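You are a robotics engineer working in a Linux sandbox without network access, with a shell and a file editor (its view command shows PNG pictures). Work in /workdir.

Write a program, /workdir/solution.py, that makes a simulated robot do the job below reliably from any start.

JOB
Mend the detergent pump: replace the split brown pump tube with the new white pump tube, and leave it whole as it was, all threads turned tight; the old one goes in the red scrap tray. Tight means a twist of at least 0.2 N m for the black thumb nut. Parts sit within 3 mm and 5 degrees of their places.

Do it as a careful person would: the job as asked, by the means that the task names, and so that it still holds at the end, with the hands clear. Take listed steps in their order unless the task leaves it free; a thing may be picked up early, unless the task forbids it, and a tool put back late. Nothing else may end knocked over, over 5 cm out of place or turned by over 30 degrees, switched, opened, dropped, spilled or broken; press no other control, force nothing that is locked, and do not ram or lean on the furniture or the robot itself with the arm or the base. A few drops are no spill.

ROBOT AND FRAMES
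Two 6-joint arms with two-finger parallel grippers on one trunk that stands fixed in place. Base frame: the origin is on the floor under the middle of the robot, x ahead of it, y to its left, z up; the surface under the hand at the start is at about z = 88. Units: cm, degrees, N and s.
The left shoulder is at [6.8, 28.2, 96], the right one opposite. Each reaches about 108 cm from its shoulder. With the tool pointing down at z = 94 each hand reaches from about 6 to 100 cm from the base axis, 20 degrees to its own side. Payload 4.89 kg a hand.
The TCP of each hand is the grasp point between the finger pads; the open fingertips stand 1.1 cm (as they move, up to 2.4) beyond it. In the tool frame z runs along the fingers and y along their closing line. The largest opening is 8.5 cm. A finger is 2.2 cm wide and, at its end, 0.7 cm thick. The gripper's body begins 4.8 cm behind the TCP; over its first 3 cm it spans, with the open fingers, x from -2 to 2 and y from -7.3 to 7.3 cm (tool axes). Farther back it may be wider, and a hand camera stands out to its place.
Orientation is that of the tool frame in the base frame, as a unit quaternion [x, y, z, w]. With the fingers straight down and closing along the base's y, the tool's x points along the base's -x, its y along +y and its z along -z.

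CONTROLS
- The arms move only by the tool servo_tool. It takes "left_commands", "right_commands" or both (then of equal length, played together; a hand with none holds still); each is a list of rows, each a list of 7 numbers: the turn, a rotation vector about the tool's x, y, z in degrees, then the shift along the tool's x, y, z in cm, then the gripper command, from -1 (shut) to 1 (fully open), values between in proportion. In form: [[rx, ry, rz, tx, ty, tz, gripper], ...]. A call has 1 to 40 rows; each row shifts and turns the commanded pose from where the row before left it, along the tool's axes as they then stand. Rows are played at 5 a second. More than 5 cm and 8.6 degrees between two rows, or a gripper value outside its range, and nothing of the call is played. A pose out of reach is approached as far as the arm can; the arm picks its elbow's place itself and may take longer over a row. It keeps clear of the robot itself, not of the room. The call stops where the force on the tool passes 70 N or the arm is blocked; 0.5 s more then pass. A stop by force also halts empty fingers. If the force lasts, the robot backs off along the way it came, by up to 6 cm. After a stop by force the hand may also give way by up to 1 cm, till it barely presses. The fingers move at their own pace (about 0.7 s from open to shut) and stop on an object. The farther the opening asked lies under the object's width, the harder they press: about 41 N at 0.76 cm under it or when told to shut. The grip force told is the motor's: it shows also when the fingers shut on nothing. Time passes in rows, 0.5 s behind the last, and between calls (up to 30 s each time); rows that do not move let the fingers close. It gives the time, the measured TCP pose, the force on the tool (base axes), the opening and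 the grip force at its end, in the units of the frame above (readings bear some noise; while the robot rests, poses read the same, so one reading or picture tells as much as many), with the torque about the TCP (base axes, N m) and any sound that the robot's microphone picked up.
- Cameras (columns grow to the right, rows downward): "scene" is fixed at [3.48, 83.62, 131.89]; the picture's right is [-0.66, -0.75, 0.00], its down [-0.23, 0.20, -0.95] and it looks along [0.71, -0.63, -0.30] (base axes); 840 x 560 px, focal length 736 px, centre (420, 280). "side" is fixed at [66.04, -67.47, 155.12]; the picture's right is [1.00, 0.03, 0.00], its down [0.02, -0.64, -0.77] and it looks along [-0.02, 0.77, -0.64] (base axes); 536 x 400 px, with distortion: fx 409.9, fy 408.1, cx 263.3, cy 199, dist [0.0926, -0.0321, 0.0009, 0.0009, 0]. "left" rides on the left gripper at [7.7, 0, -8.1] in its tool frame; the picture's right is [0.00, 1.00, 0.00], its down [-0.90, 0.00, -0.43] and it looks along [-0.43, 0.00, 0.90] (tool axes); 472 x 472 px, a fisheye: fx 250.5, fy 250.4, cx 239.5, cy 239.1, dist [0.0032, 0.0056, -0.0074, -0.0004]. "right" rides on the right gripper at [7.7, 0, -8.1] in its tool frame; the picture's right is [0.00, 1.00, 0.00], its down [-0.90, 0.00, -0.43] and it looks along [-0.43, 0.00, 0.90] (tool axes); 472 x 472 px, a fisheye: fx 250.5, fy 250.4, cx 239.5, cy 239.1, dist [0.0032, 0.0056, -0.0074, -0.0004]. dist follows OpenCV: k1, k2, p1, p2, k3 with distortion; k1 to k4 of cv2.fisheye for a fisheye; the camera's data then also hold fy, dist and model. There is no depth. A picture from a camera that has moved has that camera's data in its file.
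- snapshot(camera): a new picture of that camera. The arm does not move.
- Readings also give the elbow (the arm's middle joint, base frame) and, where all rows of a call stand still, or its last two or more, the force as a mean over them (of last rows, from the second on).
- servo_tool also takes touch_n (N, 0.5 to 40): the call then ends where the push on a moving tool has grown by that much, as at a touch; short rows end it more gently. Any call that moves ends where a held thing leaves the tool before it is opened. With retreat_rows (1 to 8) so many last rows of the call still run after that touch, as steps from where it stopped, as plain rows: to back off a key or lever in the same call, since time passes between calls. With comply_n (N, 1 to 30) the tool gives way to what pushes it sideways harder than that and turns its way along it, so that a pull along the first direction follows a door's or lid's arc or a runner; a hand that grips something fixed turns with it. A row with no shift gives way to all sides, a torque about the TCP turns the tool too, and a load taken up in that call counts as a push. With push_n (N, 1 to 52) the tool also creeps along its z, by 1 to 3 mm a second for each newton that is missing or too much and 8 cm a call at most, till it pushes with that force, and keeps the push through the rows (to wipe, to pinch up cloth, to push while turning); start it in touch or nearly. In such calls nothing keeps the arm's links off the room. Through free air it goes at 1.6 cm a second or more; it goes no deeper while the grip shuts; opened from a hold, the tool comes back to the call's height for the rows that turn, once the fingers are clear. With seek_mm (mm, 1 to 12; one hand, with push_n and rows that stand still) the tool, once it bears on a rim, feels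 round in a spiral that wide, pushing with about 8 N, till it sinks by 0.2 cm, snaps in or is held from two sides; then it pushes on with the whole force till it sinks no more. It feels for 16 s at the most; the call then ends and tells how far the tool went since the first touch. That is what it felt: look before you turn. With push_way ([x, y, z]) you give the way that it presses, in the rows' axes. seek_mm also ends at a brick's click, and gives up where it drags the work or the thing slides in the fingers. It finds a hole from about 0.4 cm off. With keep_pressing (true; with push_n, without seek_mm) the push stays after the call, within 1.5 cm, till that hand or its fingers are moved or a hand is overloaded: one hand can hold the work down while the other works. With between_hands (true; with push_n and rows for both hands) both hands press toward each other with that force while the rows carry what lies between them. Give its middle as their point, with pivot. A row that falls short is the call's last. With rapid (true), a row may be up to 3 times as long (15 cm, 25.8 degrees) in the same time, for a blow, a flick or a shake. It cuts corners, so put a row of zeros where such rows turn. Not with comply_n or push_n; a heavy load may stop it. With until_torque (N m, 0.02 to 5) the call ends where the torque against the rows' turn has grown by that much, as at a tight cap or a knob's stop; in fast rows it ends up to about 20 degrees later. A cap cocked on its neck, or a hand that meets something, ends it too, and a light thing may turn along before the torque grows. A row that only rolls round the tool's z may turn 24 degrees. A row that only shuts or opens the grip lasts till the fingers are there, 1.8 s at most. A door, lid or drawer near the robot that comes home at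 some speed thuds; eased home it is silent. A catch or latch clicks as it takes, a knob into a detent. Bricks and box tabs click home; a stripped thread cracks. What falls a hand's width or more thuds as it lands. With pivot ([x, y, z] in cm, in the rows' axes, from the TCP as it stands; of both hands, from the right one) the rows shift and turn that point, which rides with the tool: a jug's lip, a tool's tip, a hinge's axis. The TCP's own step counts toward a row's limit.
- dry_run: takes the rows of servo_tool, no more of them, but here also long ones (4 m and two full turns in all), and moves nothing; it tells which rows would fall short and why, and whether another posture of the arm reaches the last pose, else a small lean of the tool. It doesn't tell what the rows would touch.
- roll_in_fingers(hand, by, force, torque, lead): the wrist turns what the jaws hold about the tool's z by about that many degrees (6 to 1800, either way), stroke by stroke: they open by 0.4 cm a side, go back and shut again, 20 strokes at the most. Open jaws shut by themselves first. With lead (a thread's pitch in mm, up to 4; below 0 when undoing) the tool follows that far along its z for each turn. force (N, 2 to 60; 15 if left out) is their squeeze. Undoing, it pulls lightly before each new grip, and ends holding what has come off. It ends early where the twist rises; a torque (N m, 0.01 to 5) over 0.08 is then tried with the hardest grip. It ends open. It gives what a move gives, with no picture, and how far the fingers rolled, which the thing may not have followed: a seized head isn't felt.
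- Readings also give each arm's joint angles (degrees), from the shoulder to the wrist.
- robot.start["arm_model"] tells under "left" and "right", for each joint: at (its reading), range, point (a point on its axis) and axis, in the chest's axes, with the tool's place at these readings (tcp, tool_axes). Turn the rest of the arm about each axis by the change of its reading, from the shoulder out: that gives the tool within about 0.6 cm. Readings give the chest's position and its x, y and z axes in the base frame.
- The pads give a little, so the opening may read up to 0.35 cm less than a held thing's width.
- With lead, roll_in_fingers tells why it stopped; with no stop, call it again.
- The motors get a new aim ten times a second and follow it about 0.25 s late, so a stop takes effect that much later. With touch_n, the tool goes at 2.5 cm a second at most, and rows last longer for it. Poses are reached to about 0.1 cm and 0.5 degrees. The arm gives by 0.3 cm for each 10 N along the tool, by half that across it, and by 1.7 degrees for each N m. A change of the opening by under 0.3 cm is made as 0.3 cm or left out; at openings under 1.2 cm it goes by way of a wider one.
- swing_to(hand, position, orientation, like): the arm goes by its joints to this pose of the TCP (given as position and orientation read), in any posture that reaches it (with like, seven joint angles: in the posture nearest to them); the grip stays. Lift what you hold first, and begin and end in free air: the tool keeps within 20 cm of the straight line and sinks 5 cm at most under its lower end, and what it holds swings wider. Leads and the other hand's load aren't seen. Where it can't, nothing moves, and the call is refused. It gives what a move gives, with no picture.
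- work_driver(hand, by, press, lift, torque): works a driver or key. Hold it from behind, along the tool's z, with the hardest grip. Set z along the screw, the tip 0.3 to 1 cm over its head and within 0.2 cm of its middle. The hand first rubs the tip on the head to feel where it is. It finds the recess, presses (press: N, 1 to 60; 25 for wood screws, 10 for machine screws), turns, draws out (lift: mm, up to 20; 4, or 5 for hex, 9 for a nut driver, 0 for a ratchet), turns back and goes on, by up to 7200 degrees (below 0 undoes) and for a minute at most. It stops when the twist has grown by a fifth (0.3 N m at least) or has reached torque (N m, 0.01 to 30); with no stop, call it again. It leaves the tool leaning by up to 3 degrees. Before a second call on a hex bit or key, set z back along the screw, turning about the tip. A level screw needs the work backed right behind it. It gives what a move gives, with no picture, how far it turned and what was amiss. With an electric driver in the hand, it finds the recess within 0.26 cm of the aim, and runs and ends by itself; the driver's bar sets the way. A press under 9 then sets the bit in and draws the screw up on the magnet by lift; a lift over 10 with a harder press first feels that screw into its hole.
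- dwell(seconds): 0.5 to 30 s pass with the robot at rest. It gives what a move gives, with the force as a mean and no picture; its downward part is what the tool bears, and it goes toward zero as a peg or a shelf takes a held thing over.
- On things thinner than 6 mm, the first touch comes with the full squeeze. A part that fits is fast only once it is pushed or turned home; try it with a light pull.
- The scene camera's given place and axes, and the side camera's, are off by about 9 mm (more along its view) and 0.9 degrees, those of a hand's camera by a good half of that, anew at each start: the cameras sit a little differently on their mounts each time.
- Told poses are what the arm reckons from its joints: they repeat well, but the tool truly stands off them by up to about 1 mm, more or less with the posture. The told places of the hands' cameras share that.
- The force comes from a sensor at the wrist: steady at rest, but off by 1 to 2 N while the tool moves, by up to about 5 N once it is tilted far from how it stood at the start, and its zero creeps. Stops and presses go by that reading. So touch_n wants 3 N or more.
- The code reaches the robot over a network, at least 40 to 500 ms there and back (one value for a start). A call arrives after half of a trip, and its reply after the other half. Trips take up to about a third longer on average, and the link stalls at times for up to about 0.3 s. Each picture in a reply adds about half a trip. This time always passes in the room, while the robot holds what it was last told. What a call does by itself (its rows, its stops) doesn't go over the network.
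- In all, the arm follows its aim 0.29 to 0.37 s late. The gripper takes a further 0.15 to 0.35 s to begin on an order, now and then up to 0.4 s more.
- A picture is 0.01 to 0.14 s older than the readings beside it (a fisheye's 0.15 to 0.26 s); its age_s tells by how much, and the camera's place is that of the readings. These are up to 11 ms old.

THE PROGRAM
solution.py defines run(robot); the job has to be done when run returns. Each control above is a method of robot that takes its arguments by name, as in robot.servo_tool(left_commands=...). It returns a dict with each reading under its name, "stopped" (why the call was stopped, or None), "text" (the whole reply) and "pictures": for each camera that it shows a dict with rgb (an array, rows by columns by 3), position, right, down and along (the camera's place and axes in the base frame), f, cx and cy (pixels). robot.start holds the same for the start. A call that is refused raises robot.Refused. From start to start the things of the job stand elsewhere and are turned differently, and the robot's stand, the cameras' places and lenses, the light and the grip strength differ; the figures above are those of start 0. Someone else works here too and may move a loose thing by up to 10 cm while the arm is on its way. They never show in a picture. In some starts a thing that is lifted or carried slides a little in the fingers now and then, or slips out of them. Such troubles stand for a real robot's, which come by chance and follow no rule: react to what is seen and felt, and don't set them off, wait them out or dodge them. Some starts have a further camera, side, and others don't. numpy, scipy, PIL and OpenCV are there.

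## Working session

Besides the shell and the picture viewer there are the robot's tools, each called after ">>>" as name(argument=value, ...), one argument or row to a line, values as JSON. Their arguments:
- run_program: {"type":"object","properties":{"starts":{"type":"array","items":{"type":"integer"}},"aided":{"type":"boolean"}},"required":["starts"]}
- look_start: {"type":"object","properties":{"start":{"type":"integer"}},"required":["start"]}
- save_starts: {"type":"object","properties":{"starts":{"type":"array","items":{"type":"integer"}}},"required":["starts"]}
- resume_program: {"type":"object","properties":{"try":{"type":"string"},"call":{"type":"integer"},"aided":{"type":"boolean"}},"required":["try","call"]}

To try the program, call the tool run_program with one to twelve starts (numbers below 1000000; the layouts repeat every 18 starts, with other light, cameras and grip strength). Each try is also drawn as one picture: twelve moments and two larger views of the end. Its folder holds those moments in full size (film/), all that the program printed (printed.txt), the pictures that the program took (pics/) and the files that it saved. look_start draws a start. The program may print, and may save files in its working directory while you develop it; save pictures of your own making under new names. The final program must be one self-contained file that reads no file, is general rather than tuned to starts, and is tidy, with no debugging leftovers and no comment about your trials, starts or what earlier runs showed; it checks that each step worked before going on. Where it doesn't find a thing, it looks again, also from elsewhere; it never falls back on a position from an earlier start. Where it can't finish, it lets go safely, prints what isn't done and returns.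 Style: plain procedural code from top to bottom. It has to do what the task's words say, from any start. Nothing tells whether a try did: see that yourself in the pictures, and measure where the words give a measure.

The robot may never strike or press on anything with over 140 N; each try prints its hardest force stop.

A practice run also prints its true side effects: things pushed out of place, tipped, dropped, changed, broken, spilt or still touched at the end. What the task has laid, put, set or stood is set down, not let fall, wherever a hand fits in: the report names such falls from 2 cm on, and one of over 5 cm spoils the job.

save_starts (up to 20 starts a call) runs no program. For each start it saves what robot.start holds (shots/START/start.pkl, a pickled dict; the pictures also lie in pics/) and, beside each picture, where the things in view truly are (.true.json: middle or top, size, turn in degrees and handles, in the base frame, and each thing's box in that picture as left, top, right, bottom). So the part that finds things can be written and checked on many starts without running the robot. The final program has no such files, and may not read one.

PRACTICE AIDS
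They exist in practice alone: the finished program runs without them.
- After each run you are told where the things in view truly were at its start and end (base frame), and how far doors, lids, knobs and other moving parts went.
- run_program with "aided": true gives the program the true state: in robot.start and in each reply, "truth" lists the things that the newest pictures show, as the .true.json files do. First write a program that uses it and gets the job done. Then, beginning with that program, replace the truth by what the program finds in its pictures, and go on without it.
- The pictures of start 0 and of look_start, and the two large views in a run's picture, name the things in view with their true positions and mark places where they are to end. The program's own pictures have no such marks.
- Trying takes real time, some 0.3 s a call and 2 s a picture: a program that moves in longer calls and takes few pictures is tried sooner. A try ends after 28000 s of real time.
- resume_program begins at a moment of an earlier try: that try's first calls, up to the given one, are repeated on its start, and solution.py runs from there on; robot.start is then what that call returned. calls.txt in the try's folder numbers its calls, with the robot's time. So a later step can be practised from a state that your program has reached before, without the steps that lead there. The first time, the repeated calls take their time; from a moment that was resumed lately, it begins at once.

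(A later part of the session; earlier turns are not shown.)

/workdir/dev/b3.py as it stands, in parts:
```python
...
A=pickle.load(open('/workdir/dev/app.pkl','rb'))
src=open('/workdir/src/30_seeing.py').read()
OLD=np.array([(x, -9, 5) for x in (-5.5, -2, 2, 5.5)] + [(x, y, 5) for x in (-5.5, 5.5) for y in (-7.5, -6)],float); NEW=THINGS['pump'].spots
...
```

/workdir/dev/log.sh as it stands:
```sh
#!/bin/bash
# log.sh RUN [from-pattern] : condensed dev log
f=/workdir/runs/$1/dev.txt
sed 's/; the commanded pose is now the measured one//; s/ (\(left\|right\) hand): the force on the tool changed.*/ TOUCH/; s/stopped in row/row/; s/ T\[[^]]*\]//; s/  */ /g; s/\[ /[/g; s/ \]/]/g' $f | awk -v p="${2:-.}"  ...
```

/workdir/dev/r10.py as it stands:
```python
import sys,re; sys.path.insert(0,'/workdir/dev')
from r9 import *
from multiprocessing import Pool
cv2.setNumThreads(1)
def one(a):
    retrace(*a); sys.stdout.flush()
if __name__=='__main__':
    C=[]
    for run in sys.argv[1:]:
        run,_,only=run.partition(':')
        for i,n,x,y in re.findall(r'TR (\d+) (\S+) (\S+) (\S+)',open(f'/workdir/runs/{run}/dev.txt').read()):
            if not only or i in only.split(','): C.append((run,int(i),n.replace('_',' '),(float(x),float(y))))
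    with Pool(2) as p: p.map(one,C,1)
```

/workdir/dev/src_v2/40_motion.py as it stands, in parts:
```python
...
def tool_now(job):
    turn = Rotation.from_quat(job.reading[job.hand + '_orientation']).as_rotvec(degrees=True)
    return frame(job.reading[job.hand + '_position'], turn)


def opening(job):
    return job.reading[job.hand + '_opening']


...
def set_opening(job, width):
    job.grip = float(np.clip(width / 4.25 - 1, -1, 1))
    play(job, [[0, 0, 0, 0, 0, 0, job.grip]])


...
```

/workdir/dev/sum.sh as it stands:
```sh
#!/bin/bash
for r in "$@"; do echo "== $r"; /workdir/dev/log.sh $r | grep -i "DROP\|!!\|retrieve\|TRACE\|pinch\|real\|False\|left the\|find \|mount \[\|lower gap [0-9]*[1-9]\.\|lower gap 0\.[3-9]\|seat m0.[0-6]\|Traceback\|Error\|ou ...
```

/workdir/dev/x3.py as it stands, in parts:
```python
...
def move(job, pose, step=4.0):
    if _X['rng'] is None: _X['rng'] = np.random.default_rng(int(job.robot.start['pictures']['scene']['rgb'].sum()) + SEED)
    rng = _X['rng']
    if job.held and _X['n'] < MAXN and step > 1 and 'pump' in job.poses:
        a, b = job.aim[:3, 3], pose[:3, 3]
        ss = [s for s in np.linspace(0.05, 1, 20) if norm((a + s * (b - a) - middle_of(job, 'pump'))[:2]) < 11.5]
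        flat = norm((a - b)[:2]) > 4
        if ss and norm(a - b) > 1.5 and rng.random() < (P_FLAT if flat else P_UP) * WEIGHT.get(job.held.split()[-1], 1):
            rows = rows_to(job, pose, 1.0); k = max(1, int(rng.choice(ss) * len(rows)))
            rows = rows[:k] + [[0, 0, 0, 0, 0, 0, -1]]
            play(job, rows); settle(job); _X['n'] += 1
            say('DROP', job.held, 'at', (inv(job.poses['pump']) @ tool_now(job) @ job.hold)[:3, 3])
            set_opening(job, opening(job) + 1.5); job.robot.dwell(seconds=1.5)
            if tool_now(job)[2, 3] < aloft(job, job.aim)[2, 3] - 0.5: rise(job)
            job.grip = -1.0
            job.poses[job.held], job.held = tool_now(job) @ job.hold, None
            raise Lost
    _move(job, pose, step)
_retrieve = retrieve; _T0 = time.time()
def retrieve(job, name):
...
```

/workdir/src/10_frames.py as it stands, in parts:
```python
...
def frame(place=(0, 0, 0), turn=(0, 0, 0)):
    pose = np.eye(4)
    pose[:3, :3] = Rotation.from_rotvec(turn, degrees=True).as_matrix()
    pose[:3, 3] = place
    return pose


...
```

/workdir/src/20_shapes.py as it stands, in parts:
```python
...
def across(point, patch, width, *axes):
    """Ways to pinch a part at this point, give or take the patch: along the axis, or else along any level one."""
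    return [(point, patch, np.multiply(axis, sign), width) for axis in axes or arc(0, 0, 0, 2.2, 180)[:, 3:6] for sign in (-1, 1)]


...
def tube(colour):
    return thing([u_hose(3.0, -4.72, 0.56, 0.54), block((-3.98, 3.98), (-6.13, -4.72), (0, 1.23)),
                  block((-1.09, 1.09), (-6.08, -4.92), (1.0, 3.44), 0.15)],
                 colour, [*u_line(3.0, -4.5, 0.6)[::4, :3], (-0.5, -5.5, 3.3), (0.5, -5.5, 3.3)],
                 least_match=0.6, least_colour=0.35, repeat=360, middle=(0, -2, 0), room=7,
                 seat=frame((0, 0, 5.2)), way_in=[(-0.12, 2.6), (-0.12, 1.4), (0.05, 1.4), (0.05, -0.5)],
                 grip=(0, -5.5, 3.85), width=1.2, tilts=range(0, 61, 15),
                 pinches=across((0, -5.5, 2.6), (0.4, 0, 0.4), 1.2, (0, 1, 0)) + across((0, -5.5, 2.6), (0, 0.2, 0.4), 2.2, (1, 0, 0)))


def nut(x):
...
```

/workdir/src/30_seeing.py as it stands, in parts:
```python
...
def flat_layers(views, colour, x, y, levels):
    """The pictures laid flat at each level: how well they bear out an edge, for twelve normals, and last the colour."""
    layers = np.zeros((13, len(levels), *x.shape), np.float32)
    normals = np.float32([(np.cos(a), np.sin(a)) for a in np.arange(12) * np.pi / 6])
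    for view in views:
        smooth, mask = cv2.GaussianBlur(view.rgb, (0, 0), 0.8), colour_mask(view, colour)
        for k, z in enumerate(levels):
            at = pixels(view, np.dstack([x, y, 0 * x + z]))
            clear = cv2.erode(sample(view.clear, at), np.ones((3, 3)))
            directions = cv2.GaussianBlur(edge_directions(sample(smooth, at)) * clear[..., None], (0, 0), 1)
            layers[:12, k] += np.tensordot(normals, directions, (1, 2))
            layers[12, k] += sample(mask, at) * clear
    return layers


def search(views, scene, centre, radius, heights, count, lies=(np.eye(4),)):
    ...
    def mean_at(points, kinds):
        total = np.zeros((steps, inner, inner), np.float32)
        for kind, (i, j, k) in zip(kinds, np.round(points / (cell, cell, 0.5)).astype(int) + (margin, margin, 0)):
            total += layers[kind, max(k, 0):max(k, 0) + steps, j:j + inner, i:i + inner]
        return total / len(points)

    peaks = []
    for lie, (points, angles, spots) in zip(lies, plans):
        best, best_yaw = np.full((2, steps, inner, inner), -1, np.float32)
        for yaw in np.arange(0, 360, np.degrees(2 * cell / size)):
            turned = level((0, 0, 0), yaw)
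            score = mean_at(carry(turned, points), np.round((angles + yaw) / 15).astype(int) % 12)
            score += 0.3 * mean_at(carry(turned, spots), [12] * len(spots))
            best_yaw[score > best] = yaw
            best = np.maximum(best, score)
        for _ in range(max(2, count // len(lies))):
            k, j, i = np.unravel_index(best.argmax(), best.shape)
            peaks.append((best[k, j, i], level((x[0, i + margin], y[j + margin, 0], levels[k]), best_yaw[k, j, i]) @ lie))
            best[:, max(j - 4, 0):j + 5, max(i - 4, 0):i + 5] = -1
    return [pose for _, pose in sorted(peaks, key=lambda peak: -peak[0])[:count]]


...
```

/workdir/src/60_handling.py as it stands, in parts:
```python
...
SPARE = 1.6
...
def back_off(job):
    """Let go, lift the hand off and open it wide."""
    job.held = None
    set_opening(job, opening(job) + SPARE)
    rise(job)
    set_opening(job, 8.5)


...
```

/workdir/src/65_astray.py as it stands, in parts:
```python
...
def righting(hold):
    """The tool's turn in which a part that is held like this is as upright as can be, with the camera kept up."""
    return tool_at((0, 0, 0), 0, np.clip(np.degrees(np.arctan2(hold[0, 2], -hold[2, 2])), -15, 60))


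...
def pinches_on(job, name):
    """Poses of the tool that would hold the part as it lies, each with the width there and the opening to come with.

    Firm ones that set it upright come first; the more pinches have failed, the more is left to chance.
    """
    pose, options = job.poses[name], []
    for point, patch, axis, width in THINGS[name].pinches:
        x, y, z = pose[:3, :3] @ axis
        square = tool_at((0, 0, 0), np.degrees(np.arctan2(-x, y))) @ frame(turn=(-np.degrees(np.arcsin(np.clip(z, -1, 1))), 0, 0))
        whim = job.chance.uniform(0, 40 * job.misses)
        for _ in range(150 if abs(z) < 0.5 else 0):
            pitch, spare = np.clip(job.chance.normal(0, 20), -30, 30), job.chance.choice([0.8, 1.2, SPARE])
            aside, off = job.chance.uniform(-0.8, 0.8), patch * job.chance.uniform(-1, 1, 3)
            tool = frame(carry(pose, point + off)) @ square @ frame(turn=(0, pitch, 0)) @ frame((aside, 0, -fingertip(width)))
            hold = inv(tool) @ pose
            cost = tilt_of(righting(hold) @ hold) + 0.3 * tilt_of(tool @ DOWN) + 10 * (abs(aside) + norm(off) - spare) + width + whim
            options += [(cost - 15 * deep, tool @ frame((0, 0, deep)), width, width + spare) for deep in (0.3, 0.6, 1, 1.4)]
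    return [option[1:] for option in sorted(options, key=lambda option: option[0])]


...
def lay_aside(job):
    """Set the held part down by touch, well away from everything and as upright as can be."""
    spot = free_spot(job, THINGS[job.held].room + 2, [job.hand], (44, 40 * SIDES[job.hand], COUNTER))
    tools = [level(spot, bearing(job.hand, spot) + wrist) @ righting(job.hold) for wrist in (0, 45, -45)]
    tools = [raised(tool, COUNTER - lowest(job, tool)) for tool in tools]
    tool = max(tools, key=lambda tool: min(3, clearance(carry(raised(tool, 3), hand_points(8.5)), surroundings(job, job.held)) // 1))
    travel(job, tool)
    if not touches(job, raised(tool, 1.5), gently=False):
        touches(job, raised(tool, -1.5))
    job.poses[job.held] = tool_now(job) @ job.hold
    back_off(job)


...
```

>>> run_program(
  starts=[6,7,10,11,12,13],
  aided=true,
)

```text
start 6: the program ran to its end; ended at 1623 s after 585 calls; force stops 0; side effects: none; picture: runs/025_start6/film.png
truly, at the start (base frame, cm): detergent pump middle [77.5, 1.3, 92.5], turned -118.0 degrees; new white pump tube middle [74.7, 26.6, 90.5], turned 56.0 degrees; pump rotor middle [79.5, 0.3, 94.8], turned -118.0 degrees; clear pump cover middle [79.5, 0.3, 96.3], turned -118.0 degrees; black thumb nut middle [81.9, 4.9, 96.3], turned -118.0 degrees; black thumb nut middle [77.0, -4.3, 96.3], turned -118.0 degrees; split brown pump tube middle [78.3, 0.9, 94.9], turned -118.0 degrees; red scrap tray top [69.1, -38.3, 88.4], turned -58.0 degrees; spares board middle [68.2, 29.8, 88.4], turned -84.0 degrees; red scrap tray middle [69.1, -38.3, 89.4], turned -58.0 degrees; spoon drawer middle [54.6, -20.0, 73.7], slid to 0.0 (shut 0.0, open 36.8); fork drawer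 middle [54.6, 29.3, 73.7], slid to 0.0 (shut 0.0, open 36.8)
truly, at the end (base frame, cm): detergent pump middle [77.5, 1.3, 92.5], turned -118.0 degrees; new white pump tube middle [78.3, 0.8, 94.9], turned -119.0 degrees; pump rotor middle [79.4, 0.2, 94.8], turned -118.0 degrees; clear pump cover middle [79.5, 0.2, 96.3], turned -118.0 degrees; black thumb nut middle [81.9, 4.8, 96.3], turned -60.0 degrees; black thumb nut middle [77.0, -4.3, 96.3], turned 126.0 degrees; split brown pump tube middle [69.1, -38.9, 90.1], turned 171.0 degrees; red scrap tray top [69.1, -38.3, 88.4], turned -58.0 degrees; red scrap tray middle [69.1, -38.3, 89.4], turned -58.0 degrees; spares board middle [68.2, 29.8, 88.4], turned -84.0 degrees; fork drawer middle [54.6, 29.3, 73.7], slid to 0.0 (shut 0.0, open 36.8); spoon drawer middle [54.6, -20.0, 73.7], slid to 0.0 (shut 0.0, open 36.8)
truly, parts that move: spoon drawer slides from 0 (shut) to 368 (open) mm: 0 at the start, 0 to 0 on the way, 0 at the end; fork drawer slides from 0 (shut) to 368 (open) mm: 0 at the start, 0 to 0 on the way, 0 at the end; hardness meter power button slides from 0 (shut) to 4 (open) mm: -0 at the start, -0 to -0 on the way, -0 at the end; probe thermometer power button slides from 0 (shut) to 4 (open) mm: -0 at the start, -0 to -0 on the way, -0 at the end
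The pump is mended.

start 7: the program ran to its end; ended at 1638 s after 523 calls; force stops 0; side effects: none; picture: runs/025_start7/film.png
truly, at the start (base frame, cm): detergent pump middle [63.1, 25.4, 92.5], turned -33.0 degrees; new white pump tube middle [67.5, 43.0, 90.2], turned 96.0 degrees; pump rotor middle [64.3, 27.2, 94.8], turned -33.0 degrees; clear pump cover middle [64.3, 27.2, 96.3], turned -33.0 degrees; black thumb nut middle [59.9, 30.0, 96.3], turned -33.0 degrees; black thumb nut middle [68.6, 24.4, 96.3], turned -33.0 degrees; split brown pump tube middle [63.5, 26.1, 94.9], turned -33.0 degrees; red scrap tray top [64.5, -19.5, 88.4], turned -118.0 degrees; spares board middle [72.5, 50.7, 88.4], turned -84.0 degrees
truly, at the end (base frame, cm): detergent pump middle [63.0, 25.4, 92.5], turned -33.0 degrees; new white pump tube middle [67.5, 43.0, 90.2], turned 96.0 degrees; pump rotor middle [50.0, 39.5, 89.6], turned 12.0 degrees; clear pump cover middle [42.8, 13.4, 89.1], turned -21.0 degrees; black thumb nut middle [45.9, 32.5, 88.7], turned -107.0 degrees; black thumb nut middle [44.4, 25.5, 88.7], turned -118.0 degrees; split brown pump tube middle [48.2, 19.1, 88.7], turned -117.0 degrees; red scrap tray top [64.5, -19.5, 88.4], turned -118.0 degrees; hardness meter middle [64.7, -42.3, 88.9], turned -93.0 degrees; hardness meter power button middle [64.3, -50.4, 90.2], slid to -0.0 (shut 0.0, open 0.4); test kit drawer middle [49.5, -49.2, 73.8], slid to 0.0 (shut 0.0, open 36.8); fork drawer middle [49.6, 49.3, 73.7], slid to 0.0 (shut 0.0, open 36.8); red scrap tray middle [64.5, -19.5, 89.4], turned -118.0 degrees; probe thermometer middle [72.7, -42.3, 88.9], turned -86.0 degrees; probe thermometer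 power button middle [73.2, -50.4, 90.2], slid to -0.0 (shut 0.0, open 0.4); spares board middle [72.5, 50.7, 88.4], turned -84.0 degrees
truly, parts that move: fork drawer slides from 0 (shut) to 368 (open) mm: 0 at the start, 0 to 0 on the way, 0 at the end; hardness meter power button slides from 0 (shut) to 4 (open) mm: -0 at the start, -0 to -0 on the way, -0 at the end; probe thermometer power button slides from 0 (shut) to 4 (open) mm: -0 at the start, -0 to -0 on the way, -0 at the end; spoon drawer slides from 0 (shut) to 368 (open) mm: 0 at the start, 0 to 0 on the way, 0 at the end; test kit drawer slides from 0 (shut) to 368 (open) mm: 0 at the start, 0 to 0 on the way, 0 at the end
Stopped because the old tube doesn't get to its place.
Not done: take off the old tube, put the old tube in the tray, put on the new tube, put on the rotor, put on the cover, put on the first nut, put on the second nut.

start 10: the program ran to its end; ended at 1440 s after 456 calls; force stops 0; side effects: none; picture: runs/025_start10/film.png
truly, at the start (base frame, cm): detergent pump middle [63.4, 16.9, 92.5], turned -43.0 degrees; new white pump tube middle [71.3, 44.1, 90.5], turned -37.0 degrees; pump rotor middle [64.9, 18.5, 94.8], turned -43.0 degrees; clear pump cover middle [64.9, 18.5, 96.3], turned -43.0 degrees; black thumb nut middle [61.0, 22.0, 96.3], turned -43.0 degrees; black thumb nut middle [68.7, 15.0, 96.3], turned -43.0 degrees; split brown pump tube middle [64.0, 17.5, 94.9], turned -43.0 degrees; red scrap tray top [68.1, -15.0, 88.4], turned -107.0 degrees; red scrap tray middle [68.1, -15.0, 89.4], turned -107.0 degrees; spares board middle [71.5, 48.3, 88.4], turned -71.0 degrees
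truly, at the end (base frame, cm): detergent pump middle [63.4, 16.9, 92.5], turned -43.0 degrees; new white pump tube middle [71.3, 44.1, 90.5], turned -37.0 degrees; pump rotor middle [48.5, 29.0, 89.6], turned 0.0 degrees; clear pump cover middle [42.4, -2.3, 89.1], turned -16.0 degrees; black thumb nut middle [45.6, 22.0, 88.7], turned -128.0 degrees; black thumb nut middle [45.0, 14.6, 88.7], turned -130.0 degrees; split brown pump tube middle [36.5, 5.9, 88.6], turned -114.0 degrees; red scrap tray top [68.1, -15.0, 88.4], turned -107.0 degrees; hardness meter middle [64.7, -47.3, 88.9], turned -93.0 degrees; hardness meter power button middle [64.3, -55.4, 90.2], slid to -0.0 (shut 0.0, open 0.4); fork drawer middle [49.6, 44.3, 73.7], slid to 0.0 (shut 0.0, open 36.8); test kit drawer middle [49.5, -54.2, 73.8], slid to 0.0 (shut 0.0, open 36.8); spares board middle [71.5, 48.3, 88.4], turned -71.0 degrees; probe thermometer middle [72.7, -47.3, 88.9], turned -86.0 degrees; probe thermometer power button middle [73.2, -55.4, 90.2], slid to -0.0 (shut 0.0, open 0.4)
truly, parts that move: fork drawer slides from 0 (shut) to 368 (open) mm: 0 at the start, 0 to 0 on the way, 0 at the end; hardness meter power button slides from 0 (shut) to 4 (open) mm: -0 at the start, -0 to -0 on the way, -0 at the end; probe thermometer power button slides from 0 (shut) to 4 (open) mm: -0 at the start, -0 to -0 on the way, -0 at the end; spoon drawer slides from 0 (shut) to 368 (open) mm: 0 at the start, 0 to 0 on the way, 0 at the end; test kit drawer slides from 0 (shut) to 368 (open) mm: 0 at the start, 0 to 0 on the way, 0 at the end
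Stopped because the old tube doesn't get to its place.
Not done: take off the old tube, put the old tube in the tray, put on the new tube, put on the rotor, put on the cover, put on the first nut, put on the second nut.

start 11: the program ran to its end; ended at 1553 s after 513 calls; force stops 0; side effects: none; picture: runs/025_start11/film.png
truly, at the start (base frame, cm): detergent pump middle [67.0, 10.1, 92.5], turned -140.0 degrees; new white pump tube middle [70.4, 37.6, 90.5], turned 121.0 degrees; pump rotor middle [68.4, 8.4, 94.8], turned -140.0 degrees; clear pump cover middle [68.4, 8.4, 96.3], turned -140.0 degrees; black thumb nut middle [72.4, 11.7, 96.3], turned -140.0 degrees; black thumb nut middle [64.4, 5.1, 96.3], turned -140.0 degrees; split brown pump tube middle [67.5, 9.4, 94.9], turned -140.0 degrees; red scrap tray top [77.4, -21.7, 88.4], turned -75.0 degrees; red scrap tray middle [77.4, -21.7, 89.4], turned -75.0 degrees; spares board middle [75.6, 33.7, 88.4], turned -104.0 degrees
truly, at the end (base frame, cm): detergent pump middle [67.0, 10.1, 92.5], turned -140.0 degrees; new white pump tube middle [70.4, 37.6, 90.5], turned 121.0 degrees; pump rotor middle [52.9, -3.2, 89.6], turned 155.0 degrees; clear pump cover middle [48.5, 24.5, 89.1], turned 175.0 degrees; black thumb nut middle [48.2, 4.6, 88.7], turned 115.0 degrees; black thumb nut middle [48.5, 11.5, 88.7], turned -134.0 degrees; split brown pump tube middle [44.6, -4.0, 88.7], turned -74.0 degrees; red scrap tray top [77.4, -21.7, 88.4], turned -75.0 degrees; fork drawer middle [54.6, 34.3, 73.7], slid to 0.0 (shut 0.0, open 36.8); hardness meter middle [69.7, -57.3, 88.9], turned -93.0 degrees; spares board middle [75.6, 33.7, 88.4], turned -104.0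 degrees; hardness meter power button middle [69.3, -65.4, 90.2], slid to -0.0 (shut 0.0, open 0.4)
truly, parts that move: fork drawer slides from 0 (shut) to 368 (open) mm: 0 at the start, 0 to 0 on the way, 0 at the end; hardness meter power button slides from 0 (shut) to 4 (open) mm: -0 at the start, -0 to -0 on the way, -0 at the end; probe thermometer power button slides from 0 (shut) to 4 (open) mm: -0 at the start, -0 to -0 on the way, -0 at the end; spoon drawer slides from 0 (shut) to 368 (open) mm: 0 at the start, 0 to 0 on the way, 0 at the end
Stopped because the old tube doesn't get to its place.
Not done: take off the old tube, put the old tube in the tray, put on the new tube, put on the rotor, put on the cover, put on the first nut, put on the second nut.

start 12: the program ran to its end; ended at 1584 s after 599 calls; force stops 1, the hardest at 70 N; side effects: none; picture: runs/025_start12/film.png
truly, at the start (base frame, cm): detergent pump middle [73.6, 22.6, 92.5], turned -89.0 degrees; new white pump tube middle [75.7, 40.6, 90.5], turned 130.0 degrees; pump rotor middle [75.8, 22.6, 94.8], turned -89.0 degrees; clear pump cover middle [75.8, 22.6, 96.3], turned -89.0 degrees; black thumb nut middle [75.8, 27.8, 96.3], turned -89.0 degrees; black thumb nut middle [75.9, 17.4, 96.3], turned -89.0 degrees; split brown pump tube middle [74.5, 22.6, 94.9], turned -89.0 degrees; red scrap tray top [81.1, -19.4, 88.4], turned -105.0 degrees; spoon drawer middle [59.6, -10.0, 73.7], slid to 0.0 (shut 0.0, open 36.8); red scrap tray middle [81.1, -19.4, 89.4], turned -105.0 degrees
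truly, at the end (base frame, cm): detergent pump middle [73.6, 22.6, 92.5], turned -89.0 degrees; new white pump tube middle [74.6, 22.6, 94.9], turned -89.0 degrees; pump rotor middle [75.9, 22.6, 94.8], turned -89.0 degrees; clear pump cover middle [75.9, 22.6, 96.3], turned -89.0 degrees; black thumb nut middle [75.8, 27.8, 96.3], turned 163.0 degrees; black thumb nut middle [75.9, 17.4, 96.3], turned 169.0 degrees; split brown pump tube middle [81.0, -18.7, 90.1], turned 7.0 degrees; red scrap tray top [81.1, -19.4, 88.4], turned -105.0 degrees; fork drawer middle [59.6, 39.3, 73.7], slid to 0.0 (shut 0.0, open 36.8)
truly, parts that move: spoon drawer slides from 0 (shut) to 368 (open) mm: 0 at the start, 0 to 0 on the way, 0 at the end; fork drawer slides from 0 (shut) to 368 (open) mm: 0 at the start, 0 to 0 on the way, 0 at the end; hardness meter power button slides from 0 (shut) to 4 (open) mm: -0 at the start, -0 to -0 on the way, -0 at the end; probe thermometer power button slides from 0 (shut) to 4 (open) mm: -0 at the start, -0 to -0 on the way, -0 at the end; test kit drawer slides from 0 (shut) to 368 (open) mm: 0 at the start, 0 to 0 on the way, 0 at the end
The pump is mended.

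start 13: the program ran to its end; ended at 1357 s after 567 calls; force stops 0; side effects: none; picture: runs/025_start13/film.png
truly, at the start (base frame, cm): detergent pump middle [80.0, 19.2, 92.5], turned -62.0 degrees; new white pump tube middle [75.1, 36.5, 90.5], turned 170.0 degrees; pump rotor middle [81.9, 20.2, 94.8], turned -62.0 degrees; clear pump cover middle [81.9, 20.2, 96.3], turned -62.0 degrees; black thumb nut middle [79.5, 24.8, 96.3], turned -62.0 degrees; black thumb nut middle [84.4, 15.7, 96.3], turned -62.0 degrees; split brown pump tube middle [80.8, 19.6, 94.9], turned -62.0 degrees; red scrap tray top [74.4, -26.4, 88.4], turned -95.0 degrees; red scrap tray middle [74.4, -26.4, 89.4], turned -95.0 degrees; spoon drawer middle [59.6, -10.0, 73.7], slid to 0.0 (shut 0.0, open 36.8)
truly, at the end (base frame, cm): detergent pump middle [80.0, 19.2, 92.5], turned -62.0 degrees; new white pump tube middle [80.8, 19.6, 94.9], turned -62.0 degrees; pump rotor middle [82.0, 20.3, 94.8], turned -62.0 degrees; clear pump cover middle [82.0, 20.3, 96.3], turned -62.0 degrees; black thumb nut middle [79.5, 24.8, 96.3], turned 173.0 degrees; black thumb nut middle [84.4, 15.7, 96.3], turned 6.0 degrees; split brown pump tube middle [74.5, -27.1, 90.1], turned -178.0 degrees; red scrap tray top [74.4, -26.4, 88.4], turned -95.0 degrees; fork drawer middle [59.6, 39.3, 73.7], slid to 0.0 (shut 0.0, open 36.8)
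truly, parts that move: spoon drawer slides from 0 (shut) to 368 (open) mm: 0 at the start, 0 to 0 on the way, 0 at the end; fork drawer slides from 0 (shut) to 368 (open) mm: 0 at the start, 0 to 0 on the way, 0 at the end; hardness meter power button slides from 0 (shut) to 4 (open) mm: -0 at the start, -0 to -0 on the way, -0 at the end; probe thermometer power button slides from 0 (shut) to 4 (open) mm: -0 at the start, -0 to -0 on the way, -0 at the end; test kit drawer slides from 0 (shut) to 368 (open) mm: 0 at the start, 0 to 0 on the way, 0 at the end
The pump is mended.
```

```bash
cd /workdir; dev/sum.sh 025_start7 025_start10 025_start11 | grep -v "retrieve \(old\|first\|second\|cover\|rotor\|new\)\|mount \[" | sed 's/ | 2nd.*//; s/ERR \[[^]]*\] yaw [-0-9.]*//' | cut -c1-130 | awk '/^==/{n=0} {n++} n<26'
```

```text
== 025_start7
DROP cover at [-0.02 0.08 9.94]
 !! pick Lost() tool [64.21 27.3 101.7] op 4.68
 TRACE cover [64.29 27.25 95.14] y-33 m0.82 s0.94 c1.00  tilt 0.1/0
DROP rotor at [-0.09 0.01 9.87]
 !! pick Lost() tool [64.18 27.27 102.49] op 3.37
 TRACE rotor [64.25 27.16 93.18] y-33 m0.66 s0.96 c1.00  tilt 0.9/0
DROP rotor at [0.04 -0.04 8.99]
 !! pick Lost() tool [64.23 27.16 102.5] op 3.37
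 TRACE rotor [64.21 27.15 93.14] y145 m0.65 s0.94 c1.00  tilt 0.8/0
DROP old tube at [1.83 -7.52 10.76]
 !! park Lost() tool [58.86 15.17 102.66] op 2.72
 TRACE old tube [47.5 17.57 89.09] y67 m0.70 s0.95 c0.93  tilt 12.1/167
 TRACE old tube [47.52 17.54 89.07] y68 m0.68 s1.00 c0.87  tilt 12.5/167
 pinch [51.78 15.96 94.02] lean 13 w82 width 1.2 wide 2.8 left 0
 !! retrieve Lost() tool [51.79 15.99 94.06] op 2.81
 TRACE old tube [47.52 17.55 89.08] y68 m0.69 s1.00 c0.87  tilt 12.6/167
 pinch [51.62 15.54 93.92] lean 15 w-98 width 1.2 wide 2.8 left 0
 !! retrieve Lost() tool [51.64 15.55 93.93] op 2.81
 TRACE old tube [47.63 17.52 89.07] y67 m0.70 s1.00 c0.87  tilt 12.6/167
 pinch [51.78 15.61 93.86] lean 13 w-97 width 1.2 wide 2.8 left 0
 !! retrieve Lost() tool [51.76 15.6 93.88] op 2.81
 TRACE old tube [47.61 17.58 89.05] y66 m0.69 s1.00 c0.87  tilt 12.5/167
 pinch [52.04 15.61 94.03] lean 0 w-8 width 2.2 wide 3.8 left 0
 !! retrieve Lost() tool [52.09 15.61 94.02] op 3.8
== 025_start10
DROP old tube at [1.75 -5.76 10.75]
 !! park Lost() tool [58.48 9.03 102.65] op 2.74
 TRACE old tube [46.04 8.33 89.03] y70 m0.76 s0.98 c0.93  tilt 12.2/167
 TRACE old tube [46.07 8.3 89.06] y70 m0.75 s1.00 c0.87  tilt 12.2/167
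 pinch [50.39 6.76 93.87] lean 12 w-85 width 1.2 wide 2.8 left 0
 !! retrieve Lost() tool [50.4 6.74 93.96] op 2.81
 TRACE old tube [45.32 8.44 89.03] y70 m0.74 s1.00 c0.87  tilt 11.8/167
 pinch [49.65 6.82 93.79] lean 12 w-85 width 1.2 wide 2.8 left 0
 #227 t596 servo {} p[49.69, 6.79, 94.0] F[-0.7, -0.8, 0.6] op0.00 row 1 (left hand): the held thing left the tool
 !! retrieve Lost() tool [49.69 6.79 94.] op 2.81
 TRACE old tube [44.74 8.79 89.03] y68 m0.74 s1.00 c0.87  tilt 12.3/167
 pinch [49.24 7.67 93.78] lean 12 w93 width 1.2 wide 2.8 left 0
 !! retrieve Lost() tool [49.27 7.69 93.95] op 2.81
 TRACE old tube [44.5 8.89 89.01] y69 m0.75 s1.00 c0.87  tilt 12.4/167
 pinch [49.04 7.14 93.98] lean 0 w4 width 2.2 wide 3.8 left 0
 !! retrieve Lost() tool [49.04 7.13 94.01] op 3.8
 TRACE old tube [43.5 7.46 89.] y67 m0.81 s1.00 c0.87  tilt 12.6/166
 pinch [47.67 5.6 93.83] lean 13 w-86 width 1.2 wide 2.8 left 0
 #279 t789 servo {} p[47.74, 5.54, 94.09] F[0.0, -0.8, 1.3] op0.00 row 1 (left hand): the held thing left the tool
 !! retrieve Lost() tool [47.75 5.55 94.21] op 2.81
 TRACE old tube [40.55 8.66 88.81] y70 m0.80 s1.00 c0.87  tilt 14.6/164
 pinch [45.36 6.94 93.85] lean 1 w7 width 2.2 wide 3.8 left 0
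 !! retrieve Lost() tool [45.35 6.87 93.89] op 3.8
 TRACE old tube [39.33 7.66 88.81] y65 m0.81 s1.00 c0.87  tilt 14.8/164
== 025_start11
DROP first nut at [8.65 -4.05 10.79]
 #73 t207 servo {} p[59.07, 5.98, 101.48] F[0.4, 0.2, -0.3] op4.00 heard: thud
 !! park Lost() tool [59.07 5.98 101.48] op 4.0
 TRACE first nut [59.02 5.95 87.86] y114 m0.86 s0.89 c0.77  tilt 2.0/0
 pinch [59.07 5.97 90.36] lean 2 w-111 width 2.6 wide 4.2 left 0
 !! retrieve Lost() tool [59.05 6. 90.36] op 4.14
 TRACE first nut [50.83 9.87 87.91] y57 m0.96 s1.00 c0.98  tilt 0.5/0
 TRACE first nut [50.84 9.89 87.85] y-75 m0.91 s1.00 c0.67  tilt 1.7/0
DROP old tube at [4.26 2.51 10.8]
 !! park Lost() tool [64.34 8.68 102.68] op 2.74
 TRACE old tube [65.57 1.99 92.79] y-145 m0.83 s0.99 c1.00  tilt 44.7/45
 pinch [60.71 4.4 96.53] lean 11 w62 width 1.2 wide 2.8 left 0
DROP old tube at [5.72 1.38 12.41]
 !! retrieve Lost() tool [60.05 6.25 104.25] op 2.74
 TRACE old tube [64.08 3.94 93.61] y-75 m0.86 s0.99 c1.00  tilt 42.3/42
 pinch [58.12 1.73 93.27] lean 16 w47 width 2.2 wide 3.8 left 0
DROP old tube at [4.41 -2.93 15.09]
 !! retrieve Lost() tool [57.07 5.61 103.21] op 3.66
 TRACE old tube NONE
 TRACE old tube [44.49 0.81 88.79] y108 m0.75 s1.00 c0.87  tilt 14.5/164
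 pinch [48.69 2.23 93.66] lean 15 w-42 width 1.2 wide 2.8 left 0
 !! retrieve Lost() tool [48.7 2.25 93.94] op 2.81
 TRACE old tube [43.94 0.66 88.76] y107 m0.79 s1.00 c0.87  tilt 14.5/164
 pinch [48.36 2.02 93.71] lean 6 w47 width 2.2 wide 3.8 left 0
```

```bash
cd /workdir; dev/sum.sh 025_start6 025_start12 025_start13 | grep -v "retrieve \(old\|first\|second\|cover\|rotor\|new\)\|mount \[" | sed 's/ | 2nd.*//; s/ERR \[[^]]*\] yaw [-0-9.]*//' | cut -c1-130; dev/log.sh 025_start12 . 260 | grep -B9 -A3 "70 N\|passed\|blocked" | head -40
```

```text
== 025_start6
DROP second nut at [-2.62 -7.5 10.79]
 !! park Lost() tool [74.21 6.21 101.43] op 4.17
 TRACE second nut [70.2 12.08 87.88] y57 m0.94 s1.00 c0.50  tilt 1.6/0
 TRACE second nut [70.19 12.06 87.92] y-0 m0.94 s1.00 c0.67  tilt 0.6/0
 #177 t469 servo {'touch_n': 6} p[57.4, -10.44, 92.76] F[0.3, -0.1, -0.6] op0.00 row 19 (left hand): the held thing left the tool
 !! park Lost() tool [57.38 -10.45 92.78] op 0.0
 TRACE cover [57.82 -10.04 87.96] y-33 m0.90 s1.00 c1.00  tilt 0.2/0
DROP rotor at [-2.23 -7.45 10.71]
 !! park Lost() tool [74.09 5.84 102.45] op 3.39
 TRACE rotor NONE
 TRACE rotor NONE
 TRACE rotor NONE
 TRACE rotor [68.39 16.74 88.86] y178 m0.74 s1.00 c1.00  tilt 89.7/90
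 pinch [68.26 18.62 90.2] lean 26 w-80 width 6.6 wide 8.2 left 3
 -> retrieve False
 TRACE rotor [43.32 40.14 87.88] y-72 m0.81 s1.00 c0.84  tilt 1.1/0
 TRACE new tube [73.46 27.51 89.03] y56 m0.89 s1.00 c1.00  tilt 9.2/9
 pinch [78.6 24.18 91.78] lean 5 w150 width 2.2 wide 3.8 left 0
 -> retrieve False
 TRACE new tube [52.84 42.32 87.96] y-71 m0.77 s1.00 c1.00  tilt 0.5/0
 lower gap 2.24
real 2662 s, 585 calls
== 025_start12
DROP rotor at [3.88 -6.53 10.74]
 !! park Lost() tool [69.38 18.64 102.47] op 3.37
 TRACE rotor [68.2 18.33 94.14] y-70 m0.80 s1.00 c0.99  tilt 89.1/90
 pinch [66.84 17.66 94.47] lean 30 w34 width 6.6 wide 8.2 left 0
 -> retrieve False
 TRACE rotor [49.59 51.23 87.95] y-59 m0.81 s1.00 c0.85  tilt 1.4/0
DROP old tube at [-0.07 -0.04 9.]
 !! pick Lost() tool [70.27 22.6 101.8] op 0.0
 TRACE old tube [75.65 22.63 93.52] y-89 m0.88 s0.94 c1.00  tilt 5.6/6
 pinch [70.53 22.63 97.72] lean 6 w-84 width 1.2 wide 2.8 left 0
DROP old tube at [2.3 -2.62 10.58]
 !! retrieve Lost() tool [68.13 19.54 102.72] op 2.72
 TRACE old tube [72.19 19.7 94.76] y-78 m0.93 s1.00 c1.00  tilt 14.5/14
 pinch [66.44 18.46 96.99] lean 2 w22 width 2.2 wide 3.8 left 0
 -> retrieve False
 TRACE old tube [56.99 -3.08 88.02] y-119 m0.91 s1.00 c1.00  tilt 0.3/0
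 TRACE new tube [74.71 39.77 88.85] y130 m0.78 s1.00 c1.00  tilt 0.0/0
DROP cover at [-6.22 -7.41 10.81]
 !! mount Lost() tool [68.37 28.73 101.74] op 4.73
 TRACE cover [60.38 33.12 87.98] y97 m0.85 s0.93 c1.00  tilt 0.6/0
 TRACE cover [60.37 33.15 87.97] y97 m0.91 s0.98 c1.00  tilt 0.2/0
DROP first nut at [4.07 -12.67 10.75]
 #471 t1227 servo {} p[63.32, 18.39, 101.49] F[-0.1, 0.1, 0.6] op4.00 heard: thud; stops so far: 1, the hardest at 70 N
 !! mount Lost() tool [63.32 18.39 101.49] op 4.0
 TRACE first nut [63.35 18.59 87.96] y-170 m0.96 s1.00 c0.67  tilt 1.5/0
real 2800 s, 599 calls
== 025_start13
DROP rotor at [-0.03 0.04 8.]
 !! pick Lost() tool [81.98 20.32 102.44] op 3.35
 TRACE rotor [81.98 20.34 93.17] y118 m0.70 s0.94 c0.98  tilt 0.3/0
DROP old tube at [-0.06 0.02 9.86]
 !! pick Lost() tool [77.09 17.74 102.61] op 2.81
 TRACE old tube [81.98 20.35 93.2] y-62 m0.88 s0.85 c1.00  tilt 0.1/0
DROP old tube at [-1.99 -4.81 10.83]
 !! park Lost() tool [72.37 16.48 102.69] op 2.81
 TRACE old tube [70.96 16.26 92.04] y-51 m0.88 s1.00 c1.00  tilt 36.7/37
 pinch [65.59 12.23 91.93] lean 18 w53 width 2.2 wide 3.8 left 0
 -> retrieve False
 TRACE old tube [57.99 50.28 88.02] y-67 m0.88 s1.00 c0.94  tilt 0.2/0
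 TRACE new tube [74.82 35.31 88.86] y170 m0.79 s1.00 c1.00  tilt 0.3/0
DROP first nut at [-2.5 -10.02 10.82]
 !! mount Lost() tool [72. 17.79 101.47] op 4.0
 TRACE first nut [72. 17.82 93.2] y-37 m0.92 s1.00 c0.37  tilt 1.0/0
 pinch [71.97 17.8 95.51] lean 1 w148 width 2.6 wide 4.2 left 0
 -> retrieve False
 TRACE first nut [48.46 41.5 87.98] y-170 m0.95 s1.00 c0.50  tilt 1.0/0
real 2490 s, 567 calls
 !! retrieve Lost() tool [68.13 19.54 102.72] op 2.72
#255 t646 retrieve old tube
 look 34 at [71.31 19.93 104.51] w-120
 look 35 at [71.3 19.92 104.52] w0
 look 36 at [71.28 19.9 104.53] w120
 see pump [75.83 22.59 88.03] y-89 m0.77 s0.94 c0.72 ERR [0.02 -0.04 0.02] yaw -0.2 tilt 0.2/0 | 2nd m0.35 c0.52 [76. 21.] 2.1s
 TR 34 old_tube 71.28 19.96
 TRACE old tube [72.19 19.7 94.76] y-78 m0.93 s1.00 c1.00 ERR [0.04 0.04 0.1] yaw 0.1 tilt 14.5/14 | 2nd m0.40 c0.67 [71.9 19.7 95.8] t31 57.4s
 pinch [66.44 18.46 96.99] lean 2 w22 width 2.2 wide 3.8 left 0
 #270 t704 servo {} p[66.41, 18.43, 97.18] F[-0.3, 0.7, 2.2] op2.19 stops so far: 1, the hardest at 70 N; row 1 (left hand): the force on the tool passed its limit at 70 N (the readings are from after the stop)
 #271 t705 dwell {'seconds': 0.5} p[66.4, 18.43, 97.18] F[0.1, 0.2, 0.3] op2.36 stops so far: 1, the hardest at 70 N
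 taken op 2.36
 #272 t707 servo {} p[66.46, 18.42, 99.16] F[-0.1, 0.1, -0.3] op2.19 stops so far: 1, the hardest at 70 N
 #273 t709 servo {} p[66.45, 18.41, 102.75] F[-0.5, -0.2, -0.4] op2.19 stops so far: 1, the hardest at 70 N
#273 t709 lay_aside
 #274 t711 servo {} p[52.49, -0.53, 102.57] F[-0.1, -0.5, 0.2] op2.19 stops so far: 1, the hardest at 70 N
 #275 t716 servo {'touch_n': 6} p[52.52, -0.53, 93.32] F[0.0, -0.3, 0.1] op2.19 stops so far: 1, the hardest at 70 N
 #276 t719 servo {'touch_n': 3.5} p[52.51, -0.51, 92.01] F[-0.1, -0.1, 1.2] op2.19 stops so far: 1, the hardest at 70 N; row 12 TOUCH
 #277 t720 dwell {'seconds': 0.5} p[52.51, -0.51, 92.01] F[0.1, -0.3, 0.6] op2.19 stops so far: 1, the hardest at 70 N
 #278 t721 servo {} p[52.51, -0.51, 92.01] F[0.0, -0.2, 0.2] op3.76 stops so far: 1, the hardest at 70 N
 #279 t724 servo {} p[52.53, -0.56, 101.3] F[-0.3, 0.1, 0.0] op3.76 stops so far: 1, the hardest at 70 N
 #280 t725 servo {} p[52.54, -0.56, 101.3] F[-0.2, 0.0, -0.1] op8.52 stops so far: 1, the hardest at 70 N
 -> retrieve False
#280 t725 retrieve old tube
 #281 t726 servo {} p[52.54, -0.56, 101.3] F[-0.1, 0.1, -0.1] op8.52 stops so far: 1, the hardest at 70 N
 #282 t731 servo {} p[55.24, -2.13, 104.47] F[-0.3, 0.1, -0.3] op8.52 stops so far: 1, the hardest at 70 N
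 #283 t732 dwell {'seconds': 0.5} p[55.23, -2.14, 104.47] F[-0.6, -0.1, -0.3] op8.52 stops so far: 1, the hardest at 70 N
 look 37 at [55.23 -2.14 104.47] w-120
 #285 t736 servo {} p[55.26, -2.15, 104.47] F[-0.3, 0.3, 0.3] op8.52 stops so far: 1, the hardest at 70 N
 #286 t737 dwell {'seconds': 0.5} p[55.26, -2.15, 104.47] F[-0.3, 0.0, -0.1] op8.52 stops so far: 1, the hardest at 70 N
 look 38 at [55.26 -2.15 104.47] w-0
 #288 t742 servo {} p[55.26, -2.14, 104.48] F[0.0, 0.0, 0.1] op8.52 stops so far: 1, the hardest at 70 N
 #289 t743 dwell {'seconds': 0.5} p[55.26, -2.14, 104.48] F[0.1, 0.0, -0.2] op8.52 stops so far: 1, the hardest at 70 N
 look 39 at [55.26 -2.14 104.48] w120
 see pump [75.9 22.72 88.] y-89 m0.84 s0.48 c1.00 ERR [0.1 0.08 0.] yaw 0.0 tilt 0.0/0 | 2nd m0.07 c0.73 [57. 11.] 1.6s
 TR 37 old_tube 55.23 -2.09
 TRACE old tube [56.99 -3.08 88.02] y-119 m0.91 s1.00 c1.00 ERR [0.06 -0.04 0.03] yaw 0.6 tilt 0.3/0 | 2nd m0.45 c0.85 [57. -3.1 88.4] t21 53.5s
 -> retrieve True
#290 t743 pick old tube
 #291 t779 servo {} p[52.21, -0.39, 101.08] F[-0.3, -0.2, 0.0] op8.52 stops so far: 1, the hardest at 70 N
```

```bash
cd /workdir; export OMP_NUM_THREADS=1 OPENBLAS_NUM_THREADS=1; python - <<'E'
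def sub(f,a,b):
    s=open(f).read(); assert s.count(a)==1,(f,a,s.count(a)); open(f,'w').write(s.replace(a,b))
sub('src/20_shapes.py',"width=1.2, tilts=range(0, 61, 15),","width=1.2, tilts=range(0, 181, 15),")
sub('src/20_shapes.py',"(0, 0.2, 0.4), 2.2, (1, 0, 0)))","""(0, 0.2, 0.4), 2.2, (1, 0, 0))
                 + across((0, -5.4, 0.6), (1, 0, 0.2), 1.4, (0, 1, 0))
                 + across((-3, -2, 0.56), (0, 1.5, 0), 1.1, (1, 0, 0)) + across((3, -2, 0.56), (0, 1.5, 0), 1.1, (1, 0, 0)))""")
sub('src/65_astray.py',"-15, 60))","-15, 70))")
sub('src/65_astray.py',"np.clip(job.chance.normal(0, 20), -30, 30)","np.clip(job.chance.normal(0, 28), -40, 40)")
sub('src/65_astray.py','''    job.poses[job.held] = tool_now(job) @ job.hold
    back_off(job)
''','''    job.poses[job.held], job.held = tool_now(job) @ job.hold, None
    set_opening(job, opening(job) + SPARE)
    move(job, job.aim @ frame((0, 0, -6)), 0.5)
''')
sub('src/65_astray.py','''"""Set the held part down by touch, well away from everything and as upright as can be."""''','''"""Set the held part down by touch, well away from everything and as upright as can be, and draw the fingers out."""''')
sub('src/30_seeing.py',"    return layers\n","    return np.int16(60 * layers)\n")
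sub('src/30_seeing.py',"total = np.zeros((steps, inner, inner), np.float32)","total = np.zeros((steps, inner, inner), np.int16)")
sub('src/30_seeing.py',"        return total / len(points)","        return total / np.float32(len(points))")
sub('src/30_seeing.py',"np.full((2, steps, inner, inner), -1, np.float32)","np.full((2, steps, inner, inner), -np.inf, np.float32)")
sub('src/30_seeing.py',"max(i - 4, 0):i + 5] = -1","max(i - 4, 0):i + 5] = -np.inf")
E
grep "TR " runs/025_start7/dev.txt runs/025_start10/dev.txt runs/025_start11/dev.txt | grep old | awk '{print $1,$3}' | tr '\n' ' '; time python dev/r10.py 025_start7:34,37 025_start10:24,27,42 025_start11:36,39,42,45 024_start3:47
```

```text
runs/025_start7/dev.txt: 36 runs/025_start7/dev.txt: 39 runs/025_start7/dev.txt: 42 runs/025_start7/dev.txt: 45 runs/025_start7/dev.txt: 48 runs/025_start7/dev.txt: 51 runs/025_start7/dev.txt: 54 runs/025_start7/dev.txt: 57 runs/025_start7/dev.txt: 60 runs/025_start7/dev.txt: 63 runs/025_start7/dev.txt: 66 runs/025_start7/dev.txt: 69 runs/025_start7/dev.txt: 72 runs/025_start7/dev.txt: 75 runs/025_start7/dev.txt: 78 runs/025_start7/dev.txt: 81 runs/025_start10/dev.txt: 24 runs/025_start10/dev.txt: 27 runs/025_start10/dev.txt: 30 runs/025_start10/dev.txt: 33 runs/025_start10/dev.txt: 36 runs/025_start10/dev.txt: 39 runs/025_start10/dev.txt: 42 runs/025_start10/dev.txt: 45 runs/025_start10/dev.txt: 48 runs/025_start10/dev.txt: 51 runs/025_start10/dev.txt: 54 runs/025_start10/dev.txt: 57 runs/025_start10/dev.txt: 60 runs/025_start10/dev.txt: 63 runs/025_start10/dev.txt: 66 runs/025_start10/dev.txt: 69 runs/025_start11/dev.txt: 34 runs/025_start11/dev.txt: 37 runs/025_start11/dev.txt: 40 runs/025_start11/dev.txt: 43 runs/025_start11/dev.txt: 46 runs/025_start11/dev.txt: 49 runs/025_start11/dev.txt: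 52 runs/025_start11/dev.txt: 55 runs/025_start11/dev.txt: 58 runs/025_start11/dev.txt: 61 runs/025_start11/dev.txt: 64 runs/025_start11/dev.txt: 67 runs/025_start11/dev.txt: 70 runs/025_start11/dev.txt: 73 runs/025_start11/dev.txt: 76 runs/025_start11/dev.txt: 79 start10 24 old tube m0.91 s0.98 c0.93 z90.1 ERR [-0.05  0.06 -0.05] yaw -5.0 tilt 167.2/167 hits [0 1 5] | 2nd m0.75 s0.98 c0.93 t12 65s
start10 27 old tube m0.91 s1.00 c0.87 z90.2 ERR [-0.01  0.02 -0.02] yaw -2.1 tilt 167.2/167 hits [0 1 4 7] | 2nd m0.75 s1.00 c0.87 t12 70s
start10 42 old tube m0.84 s0.98 c0.96 z89.9 ERR [-0.03 -0.02 -0.11] yaw -2.1 tilt 164.8/164 hits [0 2 3 5] | 2nd m0.81 s1.00 c0.87 t15 66s
start3 47 new tube m0.86 s1.00 c1.00 z88.4 ERR [ 0.02  0.06 -0.02] yaw -0.1 tilt 7.1/7 hits [0 1 2 6] | 2nd m0.46 s1.00 c1.00 t172 69s
real	2m19.634s
user	4m28.437s
sys	0m0.552s
```

```bash
cd /workdir; ls; wc -l src/*.py; cat dev/mk.sh; nproc
```

```text
dev
pics
runs
shots
solution.py
src
start0
   84 src/10_frames.py
  183 src/20_shapes.py
  244 src/30_seeing.py
  131 src/40_motion.py
  213 src/50_finding.py
  219 src/60_handling.py
  108 src/65_astray.py
   55 src/70_job.py
 1237 total
#!/bin/bash
cd /workdir; cat src/*.py "$@" > solution.py; python -c "import ast;ast.parse(open('solution.py').read())"; python -m pyflakes solution.py 2>/dev/null; wc -l solution.py
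2
```

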